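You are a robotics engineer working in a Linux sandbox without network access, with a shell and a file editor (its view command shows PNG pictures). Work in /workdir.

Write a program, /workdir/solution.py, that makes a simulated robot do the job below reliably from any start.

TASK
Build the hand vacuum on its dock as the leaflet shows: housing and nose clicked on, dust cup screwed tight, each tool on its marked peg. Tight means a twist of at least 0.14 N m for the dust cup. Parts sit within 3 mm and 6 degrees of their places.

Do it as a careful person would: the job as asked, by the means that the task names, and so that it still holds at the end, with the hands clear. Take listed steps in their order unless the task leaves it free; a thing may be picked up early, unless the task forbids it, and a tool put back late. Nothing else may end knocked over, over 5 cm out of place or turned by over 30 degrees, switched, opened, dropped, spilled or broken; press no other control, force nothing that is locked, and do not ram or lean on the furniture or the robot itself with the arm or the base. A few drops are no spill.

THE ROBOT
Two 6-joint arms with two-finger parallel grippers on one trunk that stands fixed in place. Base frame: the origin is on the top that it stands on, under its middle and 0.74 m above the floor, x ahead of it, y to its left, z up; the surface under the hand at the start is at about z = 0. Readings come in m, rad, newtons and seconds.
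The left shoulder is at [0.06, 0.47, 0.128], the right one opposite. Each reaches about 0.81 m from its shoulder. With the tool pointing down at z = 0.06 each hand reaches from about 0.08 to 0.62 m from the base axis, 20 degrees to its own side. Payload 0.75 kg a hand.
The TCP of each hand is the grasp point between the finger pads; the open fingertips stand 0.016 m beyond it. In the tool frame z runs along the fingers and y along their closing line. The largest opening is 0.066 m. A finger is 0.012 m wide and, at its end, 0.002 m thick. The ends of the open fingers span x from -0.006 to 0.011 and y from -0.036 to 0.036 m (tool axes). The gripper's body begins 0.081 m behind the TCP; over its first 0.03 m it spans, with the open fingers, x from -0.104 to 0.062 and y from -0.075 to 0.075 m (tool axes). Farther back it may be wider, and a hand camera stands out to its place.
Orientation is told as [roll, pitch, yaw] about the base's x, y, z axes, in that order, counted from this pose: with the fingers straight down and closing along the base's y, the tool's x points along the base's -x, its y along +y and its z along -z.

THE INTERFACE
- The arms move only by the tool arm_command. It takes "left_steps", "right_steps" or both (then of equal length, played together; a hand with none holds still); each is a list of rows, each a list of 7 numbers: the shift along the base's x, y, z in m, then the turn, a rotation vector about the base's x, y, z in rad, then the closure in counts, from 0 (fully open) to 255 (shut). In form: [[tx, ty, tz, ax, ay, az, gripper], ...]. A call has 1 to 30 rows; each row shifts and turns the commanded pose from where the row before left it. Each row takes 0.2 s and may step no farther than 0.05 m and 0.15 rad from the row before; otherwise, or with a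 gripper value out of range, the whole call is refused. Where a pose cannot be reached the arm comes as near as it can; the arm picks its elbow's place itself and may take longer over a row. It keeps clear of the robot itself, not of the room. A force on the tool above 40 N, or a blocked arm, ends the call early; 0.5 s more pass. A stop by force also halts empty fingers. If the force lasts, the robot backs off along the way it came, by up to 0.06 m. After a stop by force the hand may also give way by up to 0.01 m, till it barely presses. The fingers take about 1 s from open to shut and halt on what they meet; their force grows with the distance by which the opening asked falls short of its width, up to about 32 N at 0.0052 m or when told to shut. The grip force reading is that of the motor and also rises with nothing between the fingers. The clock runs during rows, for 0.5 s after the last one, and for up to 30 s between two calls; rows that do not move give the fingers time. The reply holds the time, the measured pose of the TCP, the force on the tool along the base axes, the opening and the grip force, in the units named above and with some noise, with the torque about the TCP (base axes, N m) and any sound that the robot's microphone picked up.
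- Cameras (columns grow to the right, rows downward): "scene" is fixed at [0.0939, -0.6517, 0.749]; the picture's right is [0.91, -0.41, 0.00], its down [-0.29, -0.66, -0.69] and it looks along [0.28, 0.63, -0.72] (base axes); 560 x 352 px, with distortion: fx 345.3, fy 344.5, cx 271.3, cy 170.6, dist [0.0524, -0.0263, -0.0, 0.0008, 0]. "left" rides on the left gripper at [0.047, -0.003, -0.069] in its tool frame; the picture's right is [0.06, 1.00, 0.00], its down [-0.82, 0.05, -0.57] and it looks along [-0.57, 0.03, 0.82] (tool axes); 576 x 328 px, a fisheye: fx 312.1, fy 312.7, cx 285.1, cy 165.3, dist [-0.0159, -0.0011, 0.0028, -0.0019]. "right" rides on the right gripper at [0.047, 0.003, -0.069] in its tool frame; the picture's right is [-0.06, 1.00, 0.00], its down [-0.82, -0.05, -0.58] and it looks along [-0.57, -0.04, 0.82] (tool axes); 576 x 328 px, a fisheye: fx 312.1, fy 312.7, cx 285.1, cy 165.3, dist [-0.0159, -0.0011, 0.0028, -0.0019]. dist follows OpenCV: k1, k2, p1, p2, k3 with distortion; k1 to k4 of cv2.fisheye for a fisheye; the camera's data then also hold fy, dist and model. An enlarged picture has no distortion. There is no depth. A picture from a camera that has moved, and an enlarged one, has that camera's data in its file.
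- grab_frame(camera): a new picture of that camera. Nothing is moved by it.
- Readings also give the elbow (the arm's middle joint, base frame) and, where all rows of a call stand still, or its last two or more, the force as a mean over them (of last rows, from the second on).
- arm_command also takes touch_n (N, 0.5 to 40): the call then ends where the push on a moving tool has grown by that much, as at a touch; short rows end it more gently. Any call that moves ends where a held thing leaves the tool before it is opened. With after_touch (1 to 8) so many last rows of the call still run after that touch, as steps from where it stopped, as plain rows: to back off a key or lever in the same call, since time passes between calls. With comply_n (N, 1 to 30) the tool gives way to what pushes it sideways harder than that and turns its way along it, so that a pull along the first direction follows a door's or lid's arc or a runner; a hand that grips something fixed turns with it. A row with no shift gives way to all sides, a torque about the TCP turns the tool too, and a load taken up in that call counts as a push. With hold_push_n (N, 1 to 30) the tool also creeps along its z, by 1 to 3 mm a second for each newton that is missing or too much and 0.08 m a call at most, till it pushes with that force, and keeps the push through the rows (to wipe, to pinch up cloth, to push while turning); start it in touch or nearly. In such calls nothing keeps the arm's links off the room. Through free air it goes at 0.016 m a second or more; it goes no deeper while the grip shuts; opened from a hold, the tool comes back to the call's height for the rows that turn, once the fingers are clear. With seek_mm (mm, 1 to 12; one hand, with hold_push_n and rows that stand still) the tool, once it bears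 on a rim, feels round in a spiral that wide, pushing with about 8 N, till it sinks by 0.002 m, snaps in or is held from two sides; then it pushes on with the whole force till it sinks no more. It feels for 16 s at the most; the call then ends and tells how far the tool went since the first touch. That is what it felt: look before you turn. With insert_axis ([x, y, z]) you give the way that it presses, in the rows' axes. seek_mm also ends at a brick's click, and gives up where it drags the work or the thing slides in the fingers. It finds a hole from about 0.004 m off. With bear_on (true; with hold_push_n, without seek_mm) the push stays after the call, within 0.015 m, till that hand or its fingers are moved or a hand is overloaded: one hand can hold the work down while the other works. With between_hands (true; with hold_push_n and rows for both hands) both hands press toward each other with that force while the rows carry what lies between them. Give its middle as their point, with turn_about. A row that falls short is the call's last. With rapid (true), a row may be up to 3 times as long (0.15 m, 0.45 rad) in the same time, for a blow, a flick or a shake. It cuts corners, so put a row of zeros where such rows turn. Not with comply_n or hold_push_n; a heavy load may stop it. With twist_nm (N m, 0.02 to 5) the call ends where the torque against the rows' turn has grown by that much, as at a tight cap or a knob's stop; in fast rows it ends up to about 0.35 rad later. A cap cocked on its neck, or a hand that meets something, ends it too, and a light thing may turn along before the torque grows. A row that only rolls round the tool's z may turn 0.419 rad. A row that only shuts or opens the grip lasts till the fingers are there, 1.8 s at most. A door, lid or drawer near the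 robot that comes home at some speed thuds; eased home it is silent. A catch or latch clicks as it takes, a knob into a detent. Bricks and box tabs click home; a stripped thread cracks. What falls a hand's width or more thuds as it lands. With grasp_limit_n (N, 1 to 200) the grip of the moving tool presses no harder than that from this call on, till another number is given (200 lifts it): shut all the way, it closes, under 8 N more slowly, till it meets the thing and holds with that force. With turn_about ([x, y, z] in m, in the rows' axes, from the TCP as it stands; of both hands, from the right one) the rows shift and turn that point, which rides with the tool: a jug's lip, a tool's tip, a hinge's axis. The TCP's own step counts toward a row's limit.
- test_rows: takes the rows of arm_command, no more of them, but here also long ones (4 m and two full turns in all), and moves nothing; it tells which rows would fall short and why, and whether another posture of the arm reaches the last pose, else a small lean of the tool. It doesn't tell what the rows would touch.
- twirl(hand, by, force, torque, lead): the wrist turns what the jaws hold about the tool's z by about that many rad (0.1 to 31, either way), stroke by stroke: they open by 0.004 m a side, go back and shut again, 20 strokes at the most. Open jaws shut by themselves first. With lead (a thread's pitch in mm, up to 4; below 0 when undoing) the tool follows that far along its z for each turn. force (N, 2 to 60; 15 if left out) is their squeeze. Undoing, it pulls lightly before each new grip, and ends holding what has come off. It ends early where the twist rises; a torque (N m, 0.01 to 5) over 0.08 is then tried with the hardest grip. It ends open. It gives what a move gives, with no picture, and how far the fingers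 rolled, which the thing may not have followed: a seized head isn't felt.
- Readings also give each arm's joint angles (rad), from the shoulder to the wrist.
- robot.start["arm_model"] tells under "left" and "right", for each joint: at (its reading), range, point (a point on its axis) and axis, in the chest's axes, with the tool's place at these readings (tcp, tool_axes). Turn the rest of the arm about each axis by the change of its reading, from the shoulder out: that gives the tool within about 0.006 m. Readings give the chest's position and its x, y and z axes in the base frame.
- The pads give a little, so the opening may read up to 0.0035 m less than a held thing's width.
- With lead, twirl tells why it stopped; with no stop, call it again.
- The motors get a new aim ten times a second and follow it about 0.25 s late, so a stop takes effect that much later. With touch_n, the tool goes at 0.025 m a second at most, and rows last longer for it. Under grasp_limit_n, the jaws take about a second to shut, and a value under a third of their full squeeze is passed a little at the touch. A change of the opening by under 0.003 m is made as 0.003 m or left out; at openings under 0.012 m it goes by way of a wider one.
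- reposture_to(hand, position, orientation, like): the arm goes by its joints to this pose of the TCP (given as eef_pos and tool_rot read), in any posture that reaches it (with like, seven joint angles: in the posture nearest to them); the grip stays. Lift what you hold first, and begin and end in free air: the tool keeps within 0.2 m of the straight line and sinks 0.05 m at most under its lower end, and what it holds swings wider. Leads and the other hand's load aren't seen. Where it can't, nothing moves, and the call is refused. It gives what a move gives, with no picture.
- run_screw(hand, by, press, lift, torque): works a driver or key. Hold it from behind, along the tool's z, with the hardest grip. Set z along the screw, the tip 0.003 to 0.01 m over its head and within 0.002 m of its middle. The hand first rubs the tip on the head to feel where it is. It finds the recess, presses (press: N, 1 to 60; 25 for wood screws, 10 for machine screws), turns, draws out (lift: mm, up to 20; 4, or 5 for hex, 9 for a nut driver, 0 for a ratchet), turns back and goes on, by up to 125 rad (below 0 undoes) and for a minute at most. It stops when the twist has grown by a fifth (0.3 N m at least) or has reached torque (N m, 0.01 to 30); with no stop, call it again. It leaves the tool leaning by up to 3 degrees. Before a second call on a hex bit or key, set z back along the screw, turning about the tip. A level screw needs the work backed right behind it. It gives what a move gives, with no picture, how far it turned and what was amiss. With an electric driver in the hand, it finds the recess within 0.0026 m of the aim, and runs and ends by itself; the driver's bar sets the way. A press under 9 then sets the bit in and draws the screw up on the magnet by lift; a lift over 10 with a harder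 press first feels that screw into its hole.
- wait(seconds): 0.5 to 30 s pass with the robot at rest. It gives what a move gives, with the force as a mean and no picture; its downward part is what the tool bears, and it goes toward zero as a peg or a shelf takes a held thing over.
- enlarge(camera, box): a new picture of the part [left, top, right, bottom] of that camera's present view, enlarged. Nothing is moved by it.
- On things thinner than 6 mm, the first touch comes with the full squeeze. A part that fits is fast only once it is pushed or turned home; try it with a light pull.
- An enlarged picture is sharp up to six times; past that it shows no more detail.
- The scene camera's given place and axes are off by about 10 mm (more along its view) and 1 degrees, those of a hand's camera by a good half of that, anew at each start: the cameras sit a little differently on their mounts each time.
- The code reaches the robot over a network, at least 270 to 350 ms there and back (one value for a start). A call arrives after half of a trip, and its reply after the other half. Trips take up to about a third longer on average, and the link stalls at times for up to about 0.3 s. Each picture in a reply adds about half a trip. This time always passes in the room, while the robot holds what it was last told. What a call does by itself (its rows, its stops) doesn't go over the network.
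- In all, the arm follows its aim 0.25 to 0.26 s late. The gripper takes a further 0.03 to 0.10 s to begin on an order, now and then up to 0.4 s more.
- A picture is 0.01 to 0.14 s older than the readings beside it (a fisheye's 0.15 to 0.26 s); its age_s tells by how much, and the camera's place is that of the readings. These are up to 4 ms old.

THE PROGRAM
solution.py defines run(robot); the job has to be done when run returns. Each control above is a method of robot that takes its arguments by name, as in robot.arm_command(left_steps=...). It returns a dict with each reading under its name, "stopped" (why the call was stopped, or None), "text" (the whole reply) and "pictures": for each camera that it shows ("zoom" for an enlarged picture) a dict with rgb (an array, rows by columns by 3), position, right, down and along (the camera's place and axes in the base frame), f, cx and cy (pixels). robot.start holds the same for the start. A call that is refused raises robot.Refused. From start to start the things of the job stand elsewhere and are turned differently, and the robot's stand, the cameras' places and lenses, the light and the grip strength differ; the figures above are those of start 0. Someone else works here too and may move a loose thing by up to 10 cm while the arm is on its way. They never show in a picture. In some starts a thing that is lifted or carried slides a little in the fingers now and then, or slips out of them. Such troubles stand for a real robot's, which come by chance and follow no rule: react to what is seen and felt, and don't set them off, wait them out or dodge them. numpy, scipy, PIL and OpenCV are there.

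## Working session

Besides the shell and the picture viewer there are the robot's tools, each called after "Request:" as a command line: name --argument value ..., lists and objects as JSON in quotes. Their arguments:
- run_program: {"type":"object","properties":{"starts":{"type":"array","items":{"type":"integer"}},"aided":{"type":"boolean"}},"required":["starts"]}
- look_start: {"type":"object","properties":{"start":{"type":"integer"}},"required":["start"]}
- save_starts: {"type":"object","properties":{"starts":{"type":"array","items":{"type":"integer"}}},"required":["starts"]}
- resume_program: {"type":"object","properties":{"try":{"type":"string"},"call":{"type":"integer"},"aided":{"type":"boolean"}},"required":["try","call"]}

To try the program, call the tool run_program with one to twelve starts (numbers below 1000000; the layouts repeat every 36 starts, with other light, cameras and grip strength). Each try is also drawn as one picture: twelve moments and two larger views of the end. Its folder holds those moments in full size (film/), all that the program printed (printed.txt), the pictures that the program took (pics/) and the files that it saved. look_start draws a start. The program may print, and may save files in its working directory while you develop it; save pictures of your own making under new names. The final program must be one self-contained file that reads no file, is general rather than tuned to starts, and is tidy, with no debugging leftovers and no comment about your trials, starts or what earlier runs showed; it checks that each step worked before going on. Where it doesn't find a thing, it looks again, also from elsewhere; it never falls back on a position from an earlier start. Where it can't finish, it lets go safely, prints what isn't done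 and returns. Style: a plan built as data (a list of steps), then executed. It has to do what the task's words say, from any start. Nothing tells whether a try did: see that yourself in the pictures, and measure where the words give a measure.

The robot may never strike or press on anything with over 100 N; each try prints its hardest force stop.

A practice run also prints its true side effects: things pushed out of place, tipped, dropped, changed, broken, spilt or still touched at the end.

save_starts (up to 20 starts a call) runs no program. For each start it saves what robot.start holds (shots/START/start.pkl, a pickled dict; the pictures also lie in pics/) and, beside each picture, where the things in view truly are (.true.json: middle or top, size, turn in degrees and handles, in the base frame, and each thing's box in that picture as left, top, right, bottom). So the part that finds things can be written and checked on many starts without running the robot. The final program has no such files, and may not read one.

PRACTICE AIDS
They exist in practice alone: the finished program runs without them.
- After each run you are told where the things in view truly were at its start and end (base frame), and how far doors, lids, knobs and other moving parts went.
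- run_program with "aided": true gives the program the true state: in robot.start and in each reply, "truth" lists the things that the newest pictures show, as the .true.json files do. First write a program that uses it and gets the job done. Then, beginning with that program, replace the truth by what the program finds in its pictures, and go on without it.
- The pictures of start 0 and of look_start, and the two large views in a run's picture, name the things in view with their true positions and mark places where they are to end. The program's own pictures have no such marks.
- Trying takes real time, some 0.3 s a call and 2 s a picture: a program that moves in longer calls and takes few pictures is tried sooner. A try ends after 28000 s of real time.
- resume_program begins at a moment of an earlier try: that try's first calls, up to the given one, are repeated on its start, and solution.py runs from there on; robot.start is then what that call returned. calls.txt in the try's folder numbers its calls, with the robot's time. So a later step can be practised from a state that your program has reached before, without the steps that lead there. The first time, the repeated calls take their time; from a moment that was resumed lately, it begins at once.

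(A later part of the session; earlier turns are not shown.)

```bash
cd /workdir && ls -la . src dev runs | head -150 && wc -l src/*.py
```

```text
.:
total 140
drwxr-xr-x 10 agent agent  4096 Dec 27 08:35 .
drwxr-xr-x 22 root  root   4096 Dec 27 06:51 ..
drwx------  3 agent agent  4096 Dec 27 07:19 .config
drwxr-xr-x  3 agent agent  4096 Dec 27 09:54 dev
drwxr-xr-x  2 agent agent  4096 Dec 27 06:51 pics
drwxr-xr-x 42 agent agent  4096 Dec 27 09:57 runs
drwxr-xr-x 38 agent agent  4096 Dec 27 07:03 shots
-rw-r--r--  1 agent agent 86361 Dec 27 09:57 solution.py
drwxr-xr-x  2 agent agent  4096 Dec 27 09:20 src
drwxr-xr-x  3 agent agent  4096 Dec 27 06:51 start0
drwxr-xr-x  3 agent agent 12288 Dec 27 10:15 tmp

dev:
total 216
drwxr-xr-x  3 agent agent  4096 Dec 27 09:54 .
drwxr-xr-x 10 agent agent  4096 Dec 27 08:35 ..
drwxr-xr-x  2 agent agent  4096 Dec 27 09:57 __pycache__
-rw-r--r--  1 agent agent   683 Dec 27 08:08 build.py
-rw-r--r--  1 agent agent   830 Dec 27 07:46 calib_fit.py
-rw-r--r--  1 agent agent  2094 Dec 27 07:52 calib_model.py
-rw-r--r--  1 agent agent  1398 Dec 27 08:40 colstat.py
-rw-r--r--  1 agent agent 86901 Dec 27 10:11 core.py
-rw-r--r--  1 agent agent   855 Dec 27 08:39 data.py
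-rw-r--r--  1 agent agent  2292 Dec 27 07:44 dockfit.py
-rw-r--r--  1 agent agent   280 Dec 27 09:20 exp_a.py
-rw-r--r--  1 agent agent  1109 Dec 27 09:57 exp_b.py
-rw-r--r--  1 agent agent  2032 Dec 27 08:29 exp_survey.py
-rw-r--r--  1 agent agent   407 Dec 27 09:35 fake.py
-rw-r--r--  1 agent agent  3801 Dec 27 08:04 fingfit.py
-rw-r--r--  1 agent agent  2520 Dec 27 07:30 fit_prof.py
-rw-r--r--  1 agent agent  1183 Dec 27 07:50 fric.py
-rw-r--r--  1 agent agent  1209 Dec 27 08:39 gt.py
-rw-r--r--  1 agent agent  3480 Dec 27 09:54 hooks.py
-rw-r--r--  1 agent agent  1722 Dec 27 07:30 init_poses.py
-rw-r--r--  1 agent agent   622 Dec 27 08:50 leaffit.py
-rw-r--r--  1 agent agent  5621 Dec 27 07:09 lib.py
-rw-r--r--  1 agent agent   883 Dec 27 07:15 mont.py
-rw-r--r--  1 agent agent  1296 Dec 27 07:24 prof0.py
-rw-r--r--  1 agent agent  1362 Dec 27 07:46 prof1.py
-rw-r--r--  1 agent agent   718 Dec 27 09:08 rough.py
-rw-r--r--  1 agent agent  2463 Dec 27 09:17 sim.py
-rw-r--r--  1 agent agent  1103 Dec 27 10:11 t_close.py
-rw-r--r--  1 agent agent  1816 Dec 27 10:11 t_find.py
-rw-r--r--  1 agent agent  8945 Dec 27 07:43 vis.py

runs:
total 208
drwxr-xr-x 42 agent agent  4096 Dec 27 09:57 .
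drwxr-xr-x 10 agent agent  4096 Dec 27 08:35 ..
drwxr-xr-x  4 agent agent  4096 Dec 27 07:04 003_start4
drwxr-xr-x  4 agent agent  4096 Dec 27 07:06 004_start1
drwxr-xr-x  4 agent agent  4096 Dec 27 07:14 005_start1
drwxr-xr-x  4 agent agent  4096 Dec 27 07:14 005_start5
drwxr-xr-x  4 agent agent  4096 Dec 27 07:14 005_start7
drwxr-xr-x  4 agent agent  4096 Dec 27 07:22 006_start1
drwxr-xr-x  4 agent agent  4096 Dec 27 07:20 006_start12
drwxr-xr-x  4 agent agent  4096 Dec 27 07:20 006_start13
drwxr-xr-x  4 agent agent  4096 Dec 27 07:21 006_start18
drwxr-xr-x  4 agent agent  4096 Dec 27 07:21 006_start19
drwxr-xr-x  4 agent agent  4096 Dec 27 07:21 006_start23
drwxr-xr-x  4 agent agent  4096 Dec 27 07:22 006_start30
drwxr-xr-x  4 agent agent 12288 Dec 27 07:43 007_start37
drwxr-xr-x  4 agent agent 12288 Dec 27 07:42 007_start48
drwxr-xr-x  4 agent agent 12288 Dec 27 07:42 007_start55
drwxr-xr-x  4 agent agent 12288 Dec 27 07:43 007_start56
drwxr-xr-x  4 agent agent  4096 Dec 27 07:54 008_start37
drwxr-xr-x  4 agent agent  4096 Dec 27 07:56 008_start48
drwxr-xr-x  4 agent agent  4096 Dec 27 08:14 009_start0
drwxr-xr-x  4 agent agent  4096 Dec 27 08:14 009_start37
drwxr-xr-x  4 agent agent  4096 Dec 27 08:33 010_start10
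drwxr-xr-x  4 agent agent  4096 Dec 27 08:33 010_start14
drwxr-xr-x  4 agent agent  4096 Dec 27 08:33 010_start17
drwxr-xr-x  4 agent agent  4096 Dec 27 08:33 010_start21
drwxr-xr-x  4 agent agent  4096 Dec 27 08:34 010_start25
drwxr-xr-x  4 agent agent  4096 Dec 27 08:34 010_start26
drwxr-xr-x  4 agent agent  4096 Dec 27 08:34 010_start28
drwxr-xr-x  4 agent agent  4096 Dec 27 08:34 010_start29
drwxr-xr-x  4 agent agent  4096 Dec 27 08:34 010_start3
drwxr-xr-x  4 agent agent  4096 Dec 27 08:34 010_start35
drwxr-xr-x  4 agent agent  4096 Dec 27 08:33 010_start6
drwxr-xr-x  4 agent agent  4096 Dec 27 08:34 010_start7
drwxr-xr-x  4 agent agent  4096 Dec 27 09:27 011_start1
drwxr-xr-x  4 agent agent  4096 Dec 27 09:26 011_start13
drwxr-xr-x  4 agent agent  4096 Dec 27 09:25 011_start18
drwxr-xr-x  4 agent agent 12288 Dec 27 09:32 011_start4
drwxr-xr-x  4 agent agent  4096 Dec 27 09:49 012_start4
drwxr-xr-x  4 agent agent  4096 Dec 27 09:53 013_start4
drwxr-xr-x  4 agent agent  4096 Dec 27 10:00 014_start13
drwxr-xr-x  4 agent agent  4096 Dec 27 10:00 014_start4

src:
total 120
drwxr-xr-x  2 agent agent  4096 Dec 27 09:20 .
drwxr-xr-x 10 agent agent  4096 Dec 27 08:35 ..
-rw-r--r--  1 agent agent  5670 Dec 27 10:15 a_geometry.py
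-rw-r--r--  1 agent agent 15283 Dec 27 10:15 b_shapes.py
-rw-r--r--  1 agent agent 11784 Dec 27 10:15 c_vision.py
-rw-r--r--  1 agent agent  9275 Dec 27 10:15 d_arm.py
-rw-r--r--  1 agent agent  8634 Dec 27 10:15 e_cell.py
-rw-r--r--  1 agent agent  4511 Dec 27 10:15 f_calibration.py
-rw-r--r--  1 agent agent 10988 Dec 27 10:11 g_finding.py
-rw-r--r--  1 agent agent  9027 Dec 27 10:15 h_grips.py
-rw-r--r--  1 agent agent  1442 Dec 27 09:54 i_plan.py
-rw-r--r--  1 agent agent 15342 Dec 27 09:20 j_job.py
  177 src/a_geometry.py
  308 src/b_shapes.py
  222 src/c_vision.py
  190 src/d_arm.py
  167 src/e_cell.py
   85 src/f_calibration.py
  213 src/g_finding.py
  174 src/h_grips.py
   34 src/i_plan.py
  276 src/j_job.py
 1846 total
```

```bash
cd /workdir && cat src/a*.py src/b*.py src/c*.py
```

```text
"""Builds the hand vacuum on its dock.

The hand cameras calibrate the arms on the dock and find the parts by fitting their
shapes to the edges in the pictures. PLAN lists the leaflet's steps. Each part is
taken (and set down again where no grip suits both ends), lined up over its place
under the eyes of both hands, put on, and looked at before the next step begins.
Lengths are in metres, except in the tables of shapes, which are in millimetres.
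"""
import itertools
from collections import namedtuple
from dataclasses import dataclass
from functools import cache, cached_property

import cv2
import numpy as np
from scipy.optimize import least_squares
from scipy.spatial import ConvexHull
from scipy.spatial.distance import cdist
from scipy.spatial.transform import Rotation
from hooks import log, keep, dev  #DEV

cv2.setNumThreads(1)
MM, DEG = 1e-3, np.pi / 180
UP = np.array([0.0, 0.0, 1.0])
ORIGIN, NOTHING = np.zeros(3), np.zeros((0, 3))
RANDOM = np.random.default_rng(0)


class Trouble(Exception):
    """A move or a look did not go as it should."""


class Stopped(Trouble):
    """The robot ended a move early."""


class NoWay(Trouble):
    """No free way leads to a posture. Nothing has moved."""


# ---------------------------------------------------------------- geometry

def norm(v):
    return np.sqrt(np.square(v).sum(-1))


def unit(v):
    return np.asarray(v) / (norm(v)[..., None] + 1e-12)


def wrap(angle, period=2 * np.pi):
    return (angle + period / 2) % period - period / 2


def grid(*axes):
    return np.array(list(itertools.product(*axes)), float)


def turn(vector):
    return Rotation.from_rotvec(vector).as_matrix()


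def turn_of(axes):
    return Rotation.from_matrix(axes).as_rotvec()


def about(axis, angle):
    """Rotations about the coordinate axis 0, 1 or 2."""
    i, j = (axis + 1) % 3, (axis + 2) % 3
    R = np.zeros(np.shape(angle) + (3, 3))
    R[..., axis, axis] = 1
    R[..., i, i] = R[..., j, j] = np.cos(angle)
    R[..., j, i] = np.sin(angle)
    R[..., i, j] = -R[..., j, i]
    return R


def pose(position=(0, 0, 0), axes=np.eye(3)):
    T = np.zeros(np.broadcast_shapes(np.shape(position)[:-1], axes.shape[:-2]) + (4, 4))
    T[..., :3, :3], T[..., :3, 3], T[..., 3, 3] = axes, position, 1
    return T


def invert(T):
    return np.linalg.inv(T)


def carry(T, points):
    """Points of the frame T, told in the frame above it."""
    origin = T[..., :3, 3] if np.ndim(points) == 1 else T[..., None, :3, 3]
    return points @ np.swapaxes(T[..., :3, :3], -1, -2) + origin


def local(T, points):
    return (points - T[:3, 3]) @ T[:3, :3]


def shifted(T, shift):
    return pose(T[..., :3, 3] + shift, T[..., :3, :3])


def nudged(T, step, pivot):
    """T turned by step[3:] about the pivot and shifted by step[:3]."""
    R = turn(step[3:])
    return pose(pivot + step[:3] + R @ (T[:3, 3] - pivot), R @ T[:3, :3])


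def gap(goal, now, point=ORIGIN):
    """Shift of the point and turn that lead from one pose to the other."""
    return np.r_[carry(goal, point) - carry(now, point), turn_of(goal[:3, :3] @ now[:3, :3].T)]


def pointing(heading, tilt):
    """Axes of a tool that points along the heading, tilted up from straight down."""
    return about(2, heading) @ about(1, np.pi - tilt)


def lean(T):
    return np.arccos(np.clip(T[..., 2, 2], -1, 1))


def yaw(T):
    return np.arctan2(T[..., 1, 0], T[..., 0, 0])


# ---------------------------------------------------------------- kinematics

LOWEST = np.array([-3.0, -1.7, 0.15, -2.95, 0.25, -2.95])
HIGHEST = np.array([3.0, 1.17, 3.0, 2.95, 2.1, 2.95])
UPPER_ARM, FOREARM, HAND = np.array([0.06, 0.0, 0.3]), 0.3, 0.2


def shoulder(side):
    return np.array([0.06, 0.47 * side, 0.128])


def links(side, q):
    """Tool pose, elbow, wrist and joint axes. Side is 1 for the left arm, -1 for the right."""
    waist = about(2, -side * q[..., 0])
    elbow = shoulder(side) + waist @ about(1, q[..., 1]) @ UPPER_ARM
    forearm = waist @ about(1, q[..., 1] + q[..., 2]) @ about(2, -side * q[..., 3])
    wrist = elbow + FOREARM * forearm[..., 2]
    tool = forearm @ about(1, q[..., 4]) @ about(2, -side * q[..., 5])
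    axes = np.stack([-side * waist[..., 2], waist[..., 1], waist[..., 1],
                     -side * forearm[..., 2], forearm[..., 1], -side * tool[..., 2]], -2)
    return pose(wrist + HAND * tool[..., 2], tool), elbow, wrist, axes


def forward(side, q):
    return links(side, q)[0]


def jacobian(side, q, point=ORIGIN):
    tool, elbow, wrist, axes = links(side, q)
    pivots = np.array([shoulder(side)] * 2 + [elbow] * 2 + [wrist] * 2)
    return np.c_[np.cross(axes, carry(tool, point) - pivots), axes].T


def inverse(side, T):
    """Joint angles for tool poses, NaN where a pose is out of reach."""
    d = T[..., :3, 3] - HAND * T[..., :3, 2] - shoulder(side)
    upper, crank = norm(UPPER_ARM), np.arctan2(UPPER_ARM[0], UPPER_ARM[2])
    cosine = (norm(d) ** 2 - upper ** 2 - FOREARM ** 2) / (2 * upper * FOREARM)
    bend = np.arccos(np.clip(cosine, -1, 1))
    waist = np.arctan2(d[..., 1], d[..., 0])
    lift = (np.arctan2(norm(d[..., :2]), d[..., 2]) - crank
            - np.arctan2(FOREARM * np.sin(bend), upper + FOREARM * cosine))
    M = about(1, -(lift + bend + crank)) @ about(2, -waist) @ T[..., :3, :3]
    q = np.stack([-side * waist, lift, bend + crank,
                  -side * np.arctan2(M[..., 1, 2], M[..., 0, 2]), lean(M),
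                  -side * np.arctan2(M[..., 2, 1], -M[..., 2, 0])], -1)
    reached = (abs(cosine) < 0.975) & (q > LOWEST).all(-1) & (q < HIGHEST).all(-1)
    return np.where(reached[..., None], q, np.nan)


def reachable(q):
    return np.isfinite(q[..., 0])


# ---------------------------------------------------------------- shapes
# A shape tells, in its own frame, which edges an eye sees (as points and tangents),
# which points it hides from an eye, and how far points are from it.

PAINTS = {  # ranges of brightness, red over green, green over blue (logarithms, 0 is the board), roughness
    'plain': [(-0.68, 1.5), (-0.15, 0.15), (-0.2, 0.15)],
    'mesh': [(-0.9, 1.5), (-0.05, 0.05), (-0.12, 0.06), (0.31, 9)],
    'dark': [(-9, -0.52), (-0.2, 0.15), (-0.2, 0.15)],
    'white': [(0.1, 1.5), (-0.06, 0.04), (-0.1, 0.05)],
    'teal': [(-9, 0.3), (-9, -0.16), (-0.3, 0.1)],
    'yellow': [(-9, 0.4), (0.1, 0.48), (0.55, 9)],
    'orange': [(-9, 0.4), (0.42, 9), (0.1, 1.1)],
    'tan': [(-9, -0.2), (0.14, 0.55), (0.1, 0.6)]}
SPOT = 6 * MM


class Shape:
    def bound(self, corners):
        self.corners = corners
        self.middle = (corners.min(0) + corners.max(0)) / 2
        self.radius = norm(corners - self.middle).max()

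    def sketch(self, eye):
        """A few edge points with tangents and weights, and a few spots with their paints."""
        points, tangents = self.edges(eye, self.radius / 11)
        return points, tangents, np.ones(len(points)), np.zeros((0, 3)), np.zeros(0, int)


def along_lines(lines, step):
    points, tangents = [np.zeros((0, 3))], [np.zeros((0, 3))]
    for a, b in lines:
        count = max(1, int(norm(b - a) / step + 0.5))
        points.append(a + np.outer((np.arange(count) + 0.5) / count, b - a))
        tangents.append(np.tile(unit(b - a), (count, 1)))
    return np.vstack(points), np.vstack(tangents)


class Turned(Shape):
    """A body of revolution from rings (radius, height[, stretch along y]) round its section."""

    def __init__(self, rings, paints=()):
        self.paints, self.sketches = paints, {}
        self.rings = np.array([(*ring, 0)[:3] for ring in rings], float) * MM
        r, z, stretch = self.rings.T
        self.height, self.round = z.max(), not stretch.any()
        order = np.argsort(z)
        self.stretch = z[order], np.maximum.accumulate(stretch[order])
        section = np.zeros((int(self.height * 1e4) + 22, int(r.max() * 1e4) + 12), np.uint8)
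        outline = np.c_[np.where(r > 0, r, -MM), z + MM] * 1e4
        cv2.fillPoly(section, [outline.round().astype(np.int32)], 1)
        self.solid = cv2.erode(section, np.ones((4, 4), np.uint8)) > 0
        filled = np.maximum.accumulate(section[:, ::-1], 1)[::5, ::-5]
        free = 1 - np.pad(filled, ((140, 140), (0, 140)))
        self.distances = (cv2.distanceTransform(free, cv2.DIST_L2, 5)
                          - cv2.distanceTransform(1 - free, cv2.DIST_L2, 5)) * 0.5 * MM
        self.bound(np.vstack([self.ring(k, np.arange(12) * np.pi / 6) for k in range(len(r))]))

    def ring(self, k, angle):
        r, z, stretch = self.rings[k % len(self.rings)]
        sine = np.sin(angle)
        return np.stack([r * np.cos(angle), r * sine + stretch * np.sign(sine), z + 0 * angle], -1)

    def radial(self, x, y, z):
        return np.hypot(x, y if self.round else np.maximum(abs(y) - np.interp(z, *self.stretch), 0))

    def distance(self, points):
        x, y, z = np.moveaxis(points, -1, 0)
        rows, columns = self.distances.shape
        return self.distances[np.clip(z * 2e3 + 142.5, 0, rows - 1).astype(int),
                              np.minimum(self.radial(x, y, z) * 2e3, columns - 1).astype(int)]

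    def hides(self, points, eye):
        ray, offset = unit(eye - points), self.middle - points
        ahead = (offset * ray).sum(1)
        half = np.sqrt(np.maximum(ahead ** 2 - norm(offset) ** 2 + self.radius ** 2, 0))
        hidden = (half > 0) & (ahead + half > 0)
        near, far = np.maximum(ahead - half, 0.3 * MM)[hidden], (ahead + half)[hidden]
        t = (near[:, None] + np.outer(far - near, np.linspace(0, 1, 90) ** 1.3)).astype(np.float32)
        points, ray = points[hidden].astype(np.float32), ray[hidden].astype(np.float32)
        hidden[hidden] = self.fills(*(points[:, k, None] + t * ray[:, k, None] for k in range(3))).any(1)
        return hidden

    def fills(self, x, y, z):
        rows, columns = self.solid.shape
        return self.solid[np.clip(z * 1e4 + 10.5, 0, rows - 1).astype(int),
                          np.minimum(self.radial(x, y, z) * 1e4 + 0.5, columns - 1).astype(int)]

    def sketch(self, eye):
        sight = unit(eye - self.middle)
        heading = np.arctan2(sight[1], sight[0])
        key = round(np.arccos(sight[2]) / 0.12), 0 if self.round else round(heading / 0.2)
        if key not in self.sketches:
            axes = about(2, key[1] * 0.2) @ about(1, key[0] * 0.12)
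            self.sketches[key] = *self.outline(axes), *self.painted_spots(axes)
        points, tangents, weights, spots, paints = self.sketches[key]
        R = about(2, -heading * self.round)
        return points @ R, tangents @ R, weights, spots @ R, paints

    def outline(self, axes):
        """Edges seen against the last of the axes. Those that run together share their weight."""
        points, tangents = self.edges(self.middle + 0.35 * axes[:, 2], SPOT)
        flat, runs = points @ axes[:, :2], tangents @ axes[:, :2]
        apart, ways = flat[:, None] - flat, unit(runs)
        along, across = (apart * ways).sum(2), (apart * ways[:, ::-1] * (1, -1)).sum(2)
        crowd = np.exp(-np.pi * (along / SPOT) ** 2 - (across / (3 * MM)) ** 2) * (ways @ ways.T) ** 4
        return points, tangents, norm(runs) / np.maximum(crowd @ norm(runs), 1)

    def painted_spots(self, axes):
        across = np.arange(-self.radius, self.radius, SPOT)
        depths = np.outer(np.linspace(self.radius, -self.radius, 120), UP)
        rays = self.middle + (grid(across, across, [0])[:, None] + depths) @ axes.T
        hits = self.fills(*np.moveaxis(rays, -1, 0))
        spots = rays[hits.any(1), hits.argmax(1)[hits.any(1)]]
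        paints = np.zeros(len(spots), int)
        for name, bottom, top, radius in self.paints:
            paints[(spots[:, 2] > bottom * MM) & (spots[:, 2] < top * MM)
                   & (self.radial(*spots.T) < radius * MM)] = list(PAINTS).index(name)
        return spots, paints

    def edges(self, eye, step):
        points, tangents, lines = [], [], []
        around = np.linspace(0, 2 * np.pi, 181)
        for k, (r, z, stretch) in enumerate(self.rings):
            if r == 0:
                continue
            count = 2 * max(4, int(np.pi * r / step))
            angle = (np.arange(count) + 0.5) * 2 * np.pi / count
            points.append(self.ring(k, angle))
            tangents.append(np.c_[-np.sin(angle), np.cos(angle), 0 * angle])
            if stretch > step:
                lines += [np.array([(x, -stretch, z), (x, stretch, z)]) for x in (r, -r)]
            rise = self.rings[(k + 1) % len(self.rings)] - self.rings[k]
            if rise[1] > 0.5 * MM and r + rise[0] > 0:
                level = self.rings[k] + rise * (eye[2] - z) / rise[1]
                facing = (eye[0] * np.cos(around) + eye[1] * np.sin(around)
                          - level[0] - level[2] * abs(np.sin(around)))
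                for j in np.flatnonzero(facing[:-1] * facing[1:] < 0):
                    limb = around[j] + around[1] * facing[j] / (facing[j] - facing[j + 1])
                    lines.append((self.ring(k, limb), self.ring(k + 1, limb)))
        straight = along_lines(lines, step)
        points, tangents = np.vstack(points + [straight[0]]), np.vstack(tangents + [straight[1]])
        seen = ~self.hides(points, eye)
        return points[seen], tangents[seen]


class Hull(Shape):
    """A convex body round some corners, with the straight edges that show on it."""

    def __init__(self, corners, lines=()):
        self.bound(np.array(corners, float) * MM)
        self.planes = np.unique(ConvexHull(self.corners).equations.round(6), axis=0)
        self.lines = np.array(lines, float) * MM

    def distance(self, points):
        return (points @ self.planes[:, :3].T + self.planes[:, 3]).max(-1)

    def hides(self, points, eye):
        out = points @ self.planes[:, :3].T + self.planes[:, 3] + 0.5 * MM
        slope = (eye - points) @ self.planes[:, :3].T + 1e-12
        enter = np.where(slope < 0, -out / slope, 0).max(1, initial=0)
        return enter < np.where(slope > 0, -out / slope, 1).min(1, initial=1)

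    def edges(self, eye, step):
        return along_lines(self.lines, step)


class Slab(Hull):
    """A box whose edges are rounded."""

    def __init__(self, length, width, bottom, top, rounding):
        super().__init__(grid((-length / 2, length / 2), (-width / 2, width / 2), (bottom, top)))
        self.rounding = rounding * MM
        self.core = self.corners.max(0) - self.middle - self.rounding

    def hides(self, points, eye):
        return super().hides(points + UP * self.rounding, eye)

    def edges(self, eye, step):
        lines = []
        for k, a, b, way in itertools.product(range(3), *[(1, -1)] * 3):
            run, signs = np.eye(3)[k], np.roll([0, a, b], k)
            centre = self.middle + self.core * signs
            sight = (eye - centre) * (1 - run)
            sine = min(1, self.rounding / norm(sight))
            normal = sine * unit(sight) + way * np.sqrt(1 - sine ** 2) * np.cross(run, unit(sight))
            if (normal * signs).min() >= 0 and normal[2] > -0.5:
< truncated lines 366-434 >
...ng):
    return Group([(FINGER, pose((0, way * opening / 2, 0), np.diag([1.0, way, 1.0])))
                  for way in (1, -1)])


# The dock: its origin is on the board, its x runs from the socket to the pegs.
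SOCKET_AT = np.array([-65, 0, 16]) * MM
PEGS_AT = np.array([(2.15, 8, 16), (47.15, 8, 16), (92.15, 8, 16)]) * MM
SOCKET = Turned([(0, -2), (33, -0.1), (33, 16), (31, 18), (27.6, 18), (25.6, 16), (25.6, 0),
                 (14, 0), (12, 0), (6, 0), (4, 0), (0, 0)])
PEG = Turned([(0, -0.1), (9.5, -0.1), (9.5, 16), (7.5, 18), (0, 18)])
PLATE = Slab(240, 100, 1.5, 15.9, 4.85)
DOCK = Group([(PLATE, pose()), (SOCKET, pose(SOCKET_AT))] + [(PEG, pose(place)) for place in PEGS_AT])
BOARD_TOP = 12 * MM
BOARD = Slab(320, 780, 0, 12, 0.5)
CARD = [(48, 210, 265), (-96, 210, 3), (-96, -210, 3), (48, -210, 265)]
LEAFLET = Hull(CARD + [(96, 210, 0), (96, -210, 0)], list(zip(CARD, CARD[1:])))

# The parts stand on z = 0. Each has its rings, and paints from one height to another, out to a radius.
PARTS = {
    'battery handle': Turned(
        [(0, 0), (23, 0), (25, 2), (25, 58), (21.5, 58), (21.5, 68.8), (20.5, 70), (19.7, 70),
         (18.5, 68.8), (18.5, 58), (0, 58)], [('teal', -1, 58, 99), ('dark', 58, 99, 99)]),
    'fan motor': Turned(
        [(0, 0), (16.5, 0), (18, 1.5), (18, 22), (18, 30.2), (20.5, 30.2), (20.5, 36), (18.5, 38), (0, 38)],
        [('tan', 22, 30, 99), ('dark', 30, 99, 99), ('plain', 30, 99, 12)]),
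    'motor housing': Turned(
        [(23.2, 0), (25, 0), (25, 48), (22, 48), (22, 59), (19.3, 59), (19.3, 48), (5, 48), (5, 80),
         (3.3, 82), (0, 82), (0, 44), (22, 44), (22, 1.2)], [('dark', -1, 59, 99)]),
    'foam filter': Turned(
        [(6.5, 0), (17.4, 0), (18.6, 1.1), (18.6, 20.9), (17.4, 22), (5.5, 22), (5.5, 1.1)], [('yellow', -1, 99, 99)]),
    'pleated filter': Turned(
        [(7, 0), (16.5, 0), (16.5, 4), (15.9, 4), (13.9, 32), (14.5, 32), (14.5, 35), (13.5, 36), (0, 36),
         (0, 20), (5.5, 20), (5.5, 1.5)], [('orange', -1, 4, 99), ('orange', 32, 99, 99)]),
    'mesh shroud': Turned(
        [(20.6, 0), (21.4, 0), (21.4, 50), (19.4, 52), (0, 52), (0, 50), (19.4, 50), (19.4, 1.2)],
        [('mesh', 10, 42, 99), ('dark', 2, 51, 20)]),
    'dust cup': Turned(
        [(22.4, 0), (25, 0), (25, 11.8), (25, 72), (25, 75), (12, 75), (12, 85.8), (10.8, 87), (9, 87),
         (9, 72), (22.4, 72)], [('teal', -1, 12, 99), ('teal', 72, 99, 99)]),
    'nose cone': Turned(
        [(12.8, 0), (24, 0), (24, 8), (20, 12.5), (9.5, 22), (9.5, 35.2), (8.7, 36), (7, 36), (7, 12.5),
         (12.1, 12.5), (12.1, 0.9)], [('white', -1, 99, 99)]),
    'slot nozzle': Turned(
        [(11, 0), (13, 0), (13, 24), (4.1, 85, 7.1), (2.4, 85, 7.1), (10, 24), (10, 1)], [('dark', -1, 99, 99)]),
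    'dusting brush': Turned(
        [(11, 0), (13, 0), (13, 24), (17, 30), (17, 34), (16.2, 34), (17, 52), (10, 52), (10, 24), (10, 1)],
        [('dark', -1, 34, 99), ('tan', 34, 99, 99)]),
    'wide nozzle': Turned(
        [(11, 0), (13, 0), (13, 24), (6.2, 58, 22), (4.6, 58, 22), (10, 24), (10, 1)], [('dark', -1, 99, 99)]),
}
LYING = dict(zip(PARTS, (90, 87, 90, 90, 93, 90, 90, 116, 94, 87, 100)))  # degrees from upright


# ---------------------------------------------------------------- pictures

class View:
    """An enlarged picture of a hand camera, with the pose that it was taken from."""

    def __init__(self, picture, arm):
        self.rgb, self.focal = picture['rgb'], picture['f']
        self.centre = np.array([picture['cx'], picture['cy']])
        self.size = np.array(self.rgb.shape[1::-1])
        self.arm, self.readings, self.pose = arm, arm.readings, arm.pose @ arm.mount
        self.blockers = [hand.outline() for hand in arm.cell.arms]
        self.fields = {}

    def recalibrate(self):
        """Takes over what has been learnt about the arm since the picture was taken."""
        tool = forward(self.arm.side, self.readings + self.arm.offsets)
        self.pose, self.blockers[self.arm.cell.arms.index(self.arm)].pose = tool @ self.arm.mount, tool

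    @property
    def eye(self):
        return self.pose[:3, 3]

    @property
    def lens(self):
        return np.c_[np.diag([self.focal] * 3)[:, :2], np.r_[self.centre, 1]] @ self.pose[:3, :3].T

    def project(self, points):
        v = local(self.pose, points)
        return self.centre + self.focal * v[..., :2] / np.maximum(v[..., 2:], MM)

    def on_level(self, pixels, z):
        rays = np.c_[(pixels - self.centre) / self.focal, np.ones(len(pixels))] @ self.pose[:3, :3].T
        return self.eye + rays * (z - self.eye[2]) / np.minimum(rays[:, 2:], -1e-3)

    def shows(self, points, others=()):
        pixels = self.project(points)
        seen = ((pixels > 3) & (pixels < self.size - 4)).all(1)
        seen[seen] = ~hidden(points[seen], self.eye, (*self.blockers, *others))
        return seen

    def field(self, blur=None):
        """Edge directions as doubled-angle vectors: raw, or saturated and blurred."""
        if not self.fields:
            image = cv2.GaussianBlur(np.log(self.rgb.astype(np.float32) + 25), (0, 0), 1.0)
            gx, gy = (cv2.Sobel(image, -1, *order, scale=1 / 8) for order in ((1, 0), (0, 1)))
            total = np.ones((1, 3), np.float32)
            raw = cv2.GaussianBlur(np.dstack([cv2.transform(gx * gx - gy * gy, total),
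                                              cv2.transform(2 * gx * gy, total)]), (0, 0), 0.7)
            power = np.hypot(raw[..., 0], raw[..., 1])
            self.grain = float(2.5 * np.sqrt(np.median(power[::4, ::4])) + 0.004)
            self.fields = {None: raw, 0: raw / (power + self.grain ** 2)[..., None]}
        if blur not in self.fields:
            self.fields[blur] = cv2.GaussianBlur(self.fields[0], (0, 0), blur) * (1 + blur / 3)
        return self.fields[blur]

    def open_ground(self, things):
        """A mask of the pixels that show neither a hand nor one of the things."""
        columns, rows = self.size // 6
        pixels = (grid(range(rows), range(columns))[:, ::-1] + 0.5) * self.size / (columns, rows)
        seen = self.shows(self.on_level(np.clip(pixels, 4, self.size - 5), -6 * MM), things)
        mask = cv2.erode(seen.reshape(rows, columns).astype(np.float32), np.ones((3, 3)))
        return cv2.resize(mask, tuple(self.size))

    @cached_property
    def unhidden(self):
        return self.open_ground(())

    @cached_property
    def paints(self):
        """How well each pixel has each paint (0 to 1), with the board's grey for a measure."""
        image = cv2.GaussianBlur(np.log(self.rgb.astype(np.float32) + 8), (0, 0), 1.0)[::2, ::2]
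        ground = grid(np.arange(0.2, 0.48, 0.015), np.arange(-0.36, 0.37, 0.015), [BOARD_TOP])
        ground = self.project(ground[self.shows(ground)]) / 2
        grey = sample(image, ground) if len(ground) > 25 else image[self.unhidden[::2, ::2] > 0.5] - 0.18
        red, green, blue = np.moveaxis(image - np.median(grey, 0), -1, 0)
        edges = self.field(0)[::2, ::2]
        rough = cv2.GaussianBlur(norm(edges), (0, 0), 2) - norm(cv2.GaussianBlur(edges, (0, 0), 2))
        rough *= np.clip(self.eye[2] / self.focal / (0.35 * MM), 1, 2.3)
        traits = (red + green + blue) / 3, red - green, green - blue, rough
        return np.array([np.min([np.clip(0.5 + np.minimum(trait - low, high - trait) / soft, 0, 1)
                                 for trait, (low, high), soft in zip(traits, ranges, (0.3, 0.04, 0.08, 0.4))], 0)
                         for ranges in PAINTS.values()], np.float32)

    @cached_property
    def tones(self):
        """What each pixel says for (1) or against (-1) each paint, one paint under the other."""
        tones = (2 * self.paints - 1) * self.unhidden[::2, ::2]
        tones[0] = np.minimum(tones[0], 0.15)
        return np.vstack(tones)

    def lines(self, blur):
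        """The field without the hands, and their mask."""
        if ('lines', blur) not in self.fields:
            self.fields['lines', blur] = np.dstack([self.field(blur), np.ones_like(self.unhidden)]) * self.unhidden[..., None]
        return self.fields['lines', blur]

    def trace(self, thing, others=(), spacing=5):
        """The thing's visible edges: points, pixels, normals in the picture, and weights."""
        pixel = norm(thing.centre - self.eye) / self.focal
        points, tangents = thing.shape.edges(local(thing.pose, self.eye), spacing * pixel)
        points, tangents = carry(thing.pose, points), tangents @ thing.pose[:3, :3].T
        seen = self.shows(points, [other for other in others if other.name != thing.name])
        points, tangents = points[seen], tangents[seen]
        pixels = self.project(points)
        runs = (self.project(points + 0.1 * pixel * tangents) - pixels) * 10
        return points, pixels, unit(runs[:, ::-1] * (-1, 1)), np.minimum(norm(runs), 1)

    def match(self, pixels, normals, reach):
        """Offset and strength of the best edge across each pixel."""
        offsets = np.arange(-reach - 1, reach + 1.01, 0.5)
        raw = sample(self.field(), pixels[:, None] + offsets[:, None] * normals[:, None])
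        across = np.sqrt(np.maximum((raw * doubled(normals)[:, None]).sum(2), 0))
        across = cv2.GaussianBlur(across, (5, 1), 1.0)
        aligned = np.minimum(across / (np.sqrt(norm(raw)) + 1e-9), 1) ** 6
        before, here, after = across[:, :-2], across[:, 1:-1], across[:, 2:]
        strength = ((here > before) & (here >= after)) * aligned[:, 1:-1] / (
            1 + (self.grain / (here + 1e-9)) ** 2)
        best = np.arange(len(pixels)), np.argmax(
            strength * np.exp(-0.5 * (offsets[1:-1] / (0.6 * reach)) ** 2), 1)
        bend = np.minimum(before[best] - 2 * here[best] + after[best], -1e-9)
        fine = np.clip(0.25 * (before[best] - after[best]) / bend, -0.25, 0.25)
        return offsets[1:-1][best[1]] + fine, strength[best]

    def gradient(self, points, normals):
        """How far each point's pixel goes along its normal for a shift of the point."""
        v = local(self.pose, points)
        return (self.focal / v[:, 2:] * np.c_[normals, -(normals * v[:, :2]).sum(1) / v[:, 2]]
                @ self.pose[:3, :3].T)


def hidden(points, eye, things):
    behind, rays = np.zeros(len(points), bool), unit(points - eye)
    for thing in things:
        offset = thing.centre - eye
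        test = ~behind & (norm(offset - rays * (rays @ offset)[:, None]) < thing.shape.radius)
        if test.any():
            behind[test] = thing.shape.hides(local(thing.pose, points[test]), local(thing.pose, eye))
    return behind


def sample(image, pixels):
    flat = pixels.reshape(-1, pixels.shape[-2], 2).astype(np.float32)
    return cv2.remap(image, flat, None, cv2.INTER_LINEAR).reshape(*pixels.shape[:-1], -1)


def doubled(normals):
    x, y = normals[..., 0], normals[..., 1]
    return np.stack([x * x - y * y, 2 * x * y], -1).astype(np.float32)


def spread(across, up, tilt, spin):
    """How unsure a pose is, in millimetres and degrees."""
    return np.array([across * MM, across * MM, up * MM, tilt * DEG, tilt * DEG, spin * DEG]) + 1e-7


def search(view, thing, unsure, others=(), tries=1200, rounds=4):
    """Moves the thing to where its edges meet the picture's best, by sampling ever closer."""
    root, lens = np.diag(unsure), view.lens
    for _ in range(rounds):
        points, _, normals, weights = view.trace(thing, others, spacing=10)
        if len(points) < 8:
            return
        centre = thing.centre
        width = view.focal / norm(centre - view.eye) * norm(root[:2]).max()
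        blur = next((b for b in (8, 4, 2, 1) if b <= width / 3), 0)
        steps = RANDOM.standard_normal((tries, 6)) @ root.T
        steps[0] = 0
        maps = np.dstack([lens @ turn(steps[:, 3:]), (centre - view.eye + steps[:, :3]) @ lens.T])
        arms = np.c_[points - centre, np.ones(len(points))].T.astype(np.float32)
        x, y, z = (maps[:, k].astype(np.float32) @ arms for k in range(3))
        found, wanted = cv2.remap(view.field(blur), x / z, y / z, cv2.INTER_LINEAR), doubled(normals)
        agree = np.maximum(found[..., 0] * wanted[:, 0] + found[..., 1] * wanted[:, 1], 0)
        best = steps[np.argsort(-(agree * np.sqrt(agree)) @ weights.astype(np.float32))[:25]]
        thing.pose = nudged(thing.pose, best[:1 if blur > 2 else 3].mean(0), centre)
        root = np.linalg.cholesky(0.5 * np.cov(best.T) + 0.12 * root @ root.T)


def fit(views, things, unsure, others=(), reaches=(6, 4, 3, 2, 1.5), priors=None):
    """Moves the things, and all views but the first, till the edges meet.

    Returns how well each thing's edges are met (0 to 1) in each view.
    """
    sigma = np.concatenate(list(unsure) + [spread(0, 0, 0, 0)]
                           + [spread(1.5, 1.5, 0.3, 0.3)] * (len(views) - 1))
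    priors = [*(priors or [thing.pose for thing in things]), *(view.pose for view in views)]
    scores = np.zeros((len(things), len(views)))
    for reach in reaches:
        pivots = [thing.centre for thing in things] + [view.eye for view in views]
        blocks = {}
        for (k, thing), (i, view) in itertools.product(enumerate(things), enumerate(views)):
            points, pixels, normals, weights = view.trace(thing, [*things, *others])
            if len(points) >= 8:
                slope, rows = view.gradient(points, normals), np.zeros((len(points), len(sigma)))
                for index, way in ((k, 1), (len(things) + i, -1)):
                    rows[:, 6 * index:6 * index + 6] = way * np.c_[
                        slope, np.cross(points - pivots[index], slope)]
                blocks[k, i] = (rows, *view.match(pixels, normals, reach), weights)
        if not blocks:
            break
        rows, offsets, strengths, weights = map(np.concatenate, zip(*blocks.values()))
        pull = np.concatenate([gap(prior, item.pose, local(item.pose, pivot)) for prior, item, pivot
                               in zip(priors, [*things, *views], pivots)])
        step = np.zeros(len(sigma))
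        for _ in range(3):
            trust = 0.5 * weights * strengths / (1 + ((offsets - rows @ step) / (0.4 * reach)) ** 2)
            step = np.linalg.solve(rows.T @ (trust[:, None] * rows) + np.diag(sigma ** -2),
                                   rows.T @ (trust * offsets) + pull / sigma ** 2)
        for item, own, pivot in zip([*things, *views], step.reshape(-1, 6), pivots):
            item.pose = nudged(item.pose, own, pivot)
        for key, (rows, offsets, strengths, weights) in blocks.items():
            met = strengths * np.exp(-0.5 * ((offsets - rows @ step) / 0.9) ** 2)
            scores[key] = met @ weights / (weights.sum() + 5)
    return scores


def locate(view, thing, unsure, others=()):
    """Finds a thing near where it is thought to be; returns how well its edges are met."""
    prior = thing.pose
    search(view, thing, unsure, others)
    return fit([view], [thing], [unsure], others, priors=[prior])[0, 0]
```

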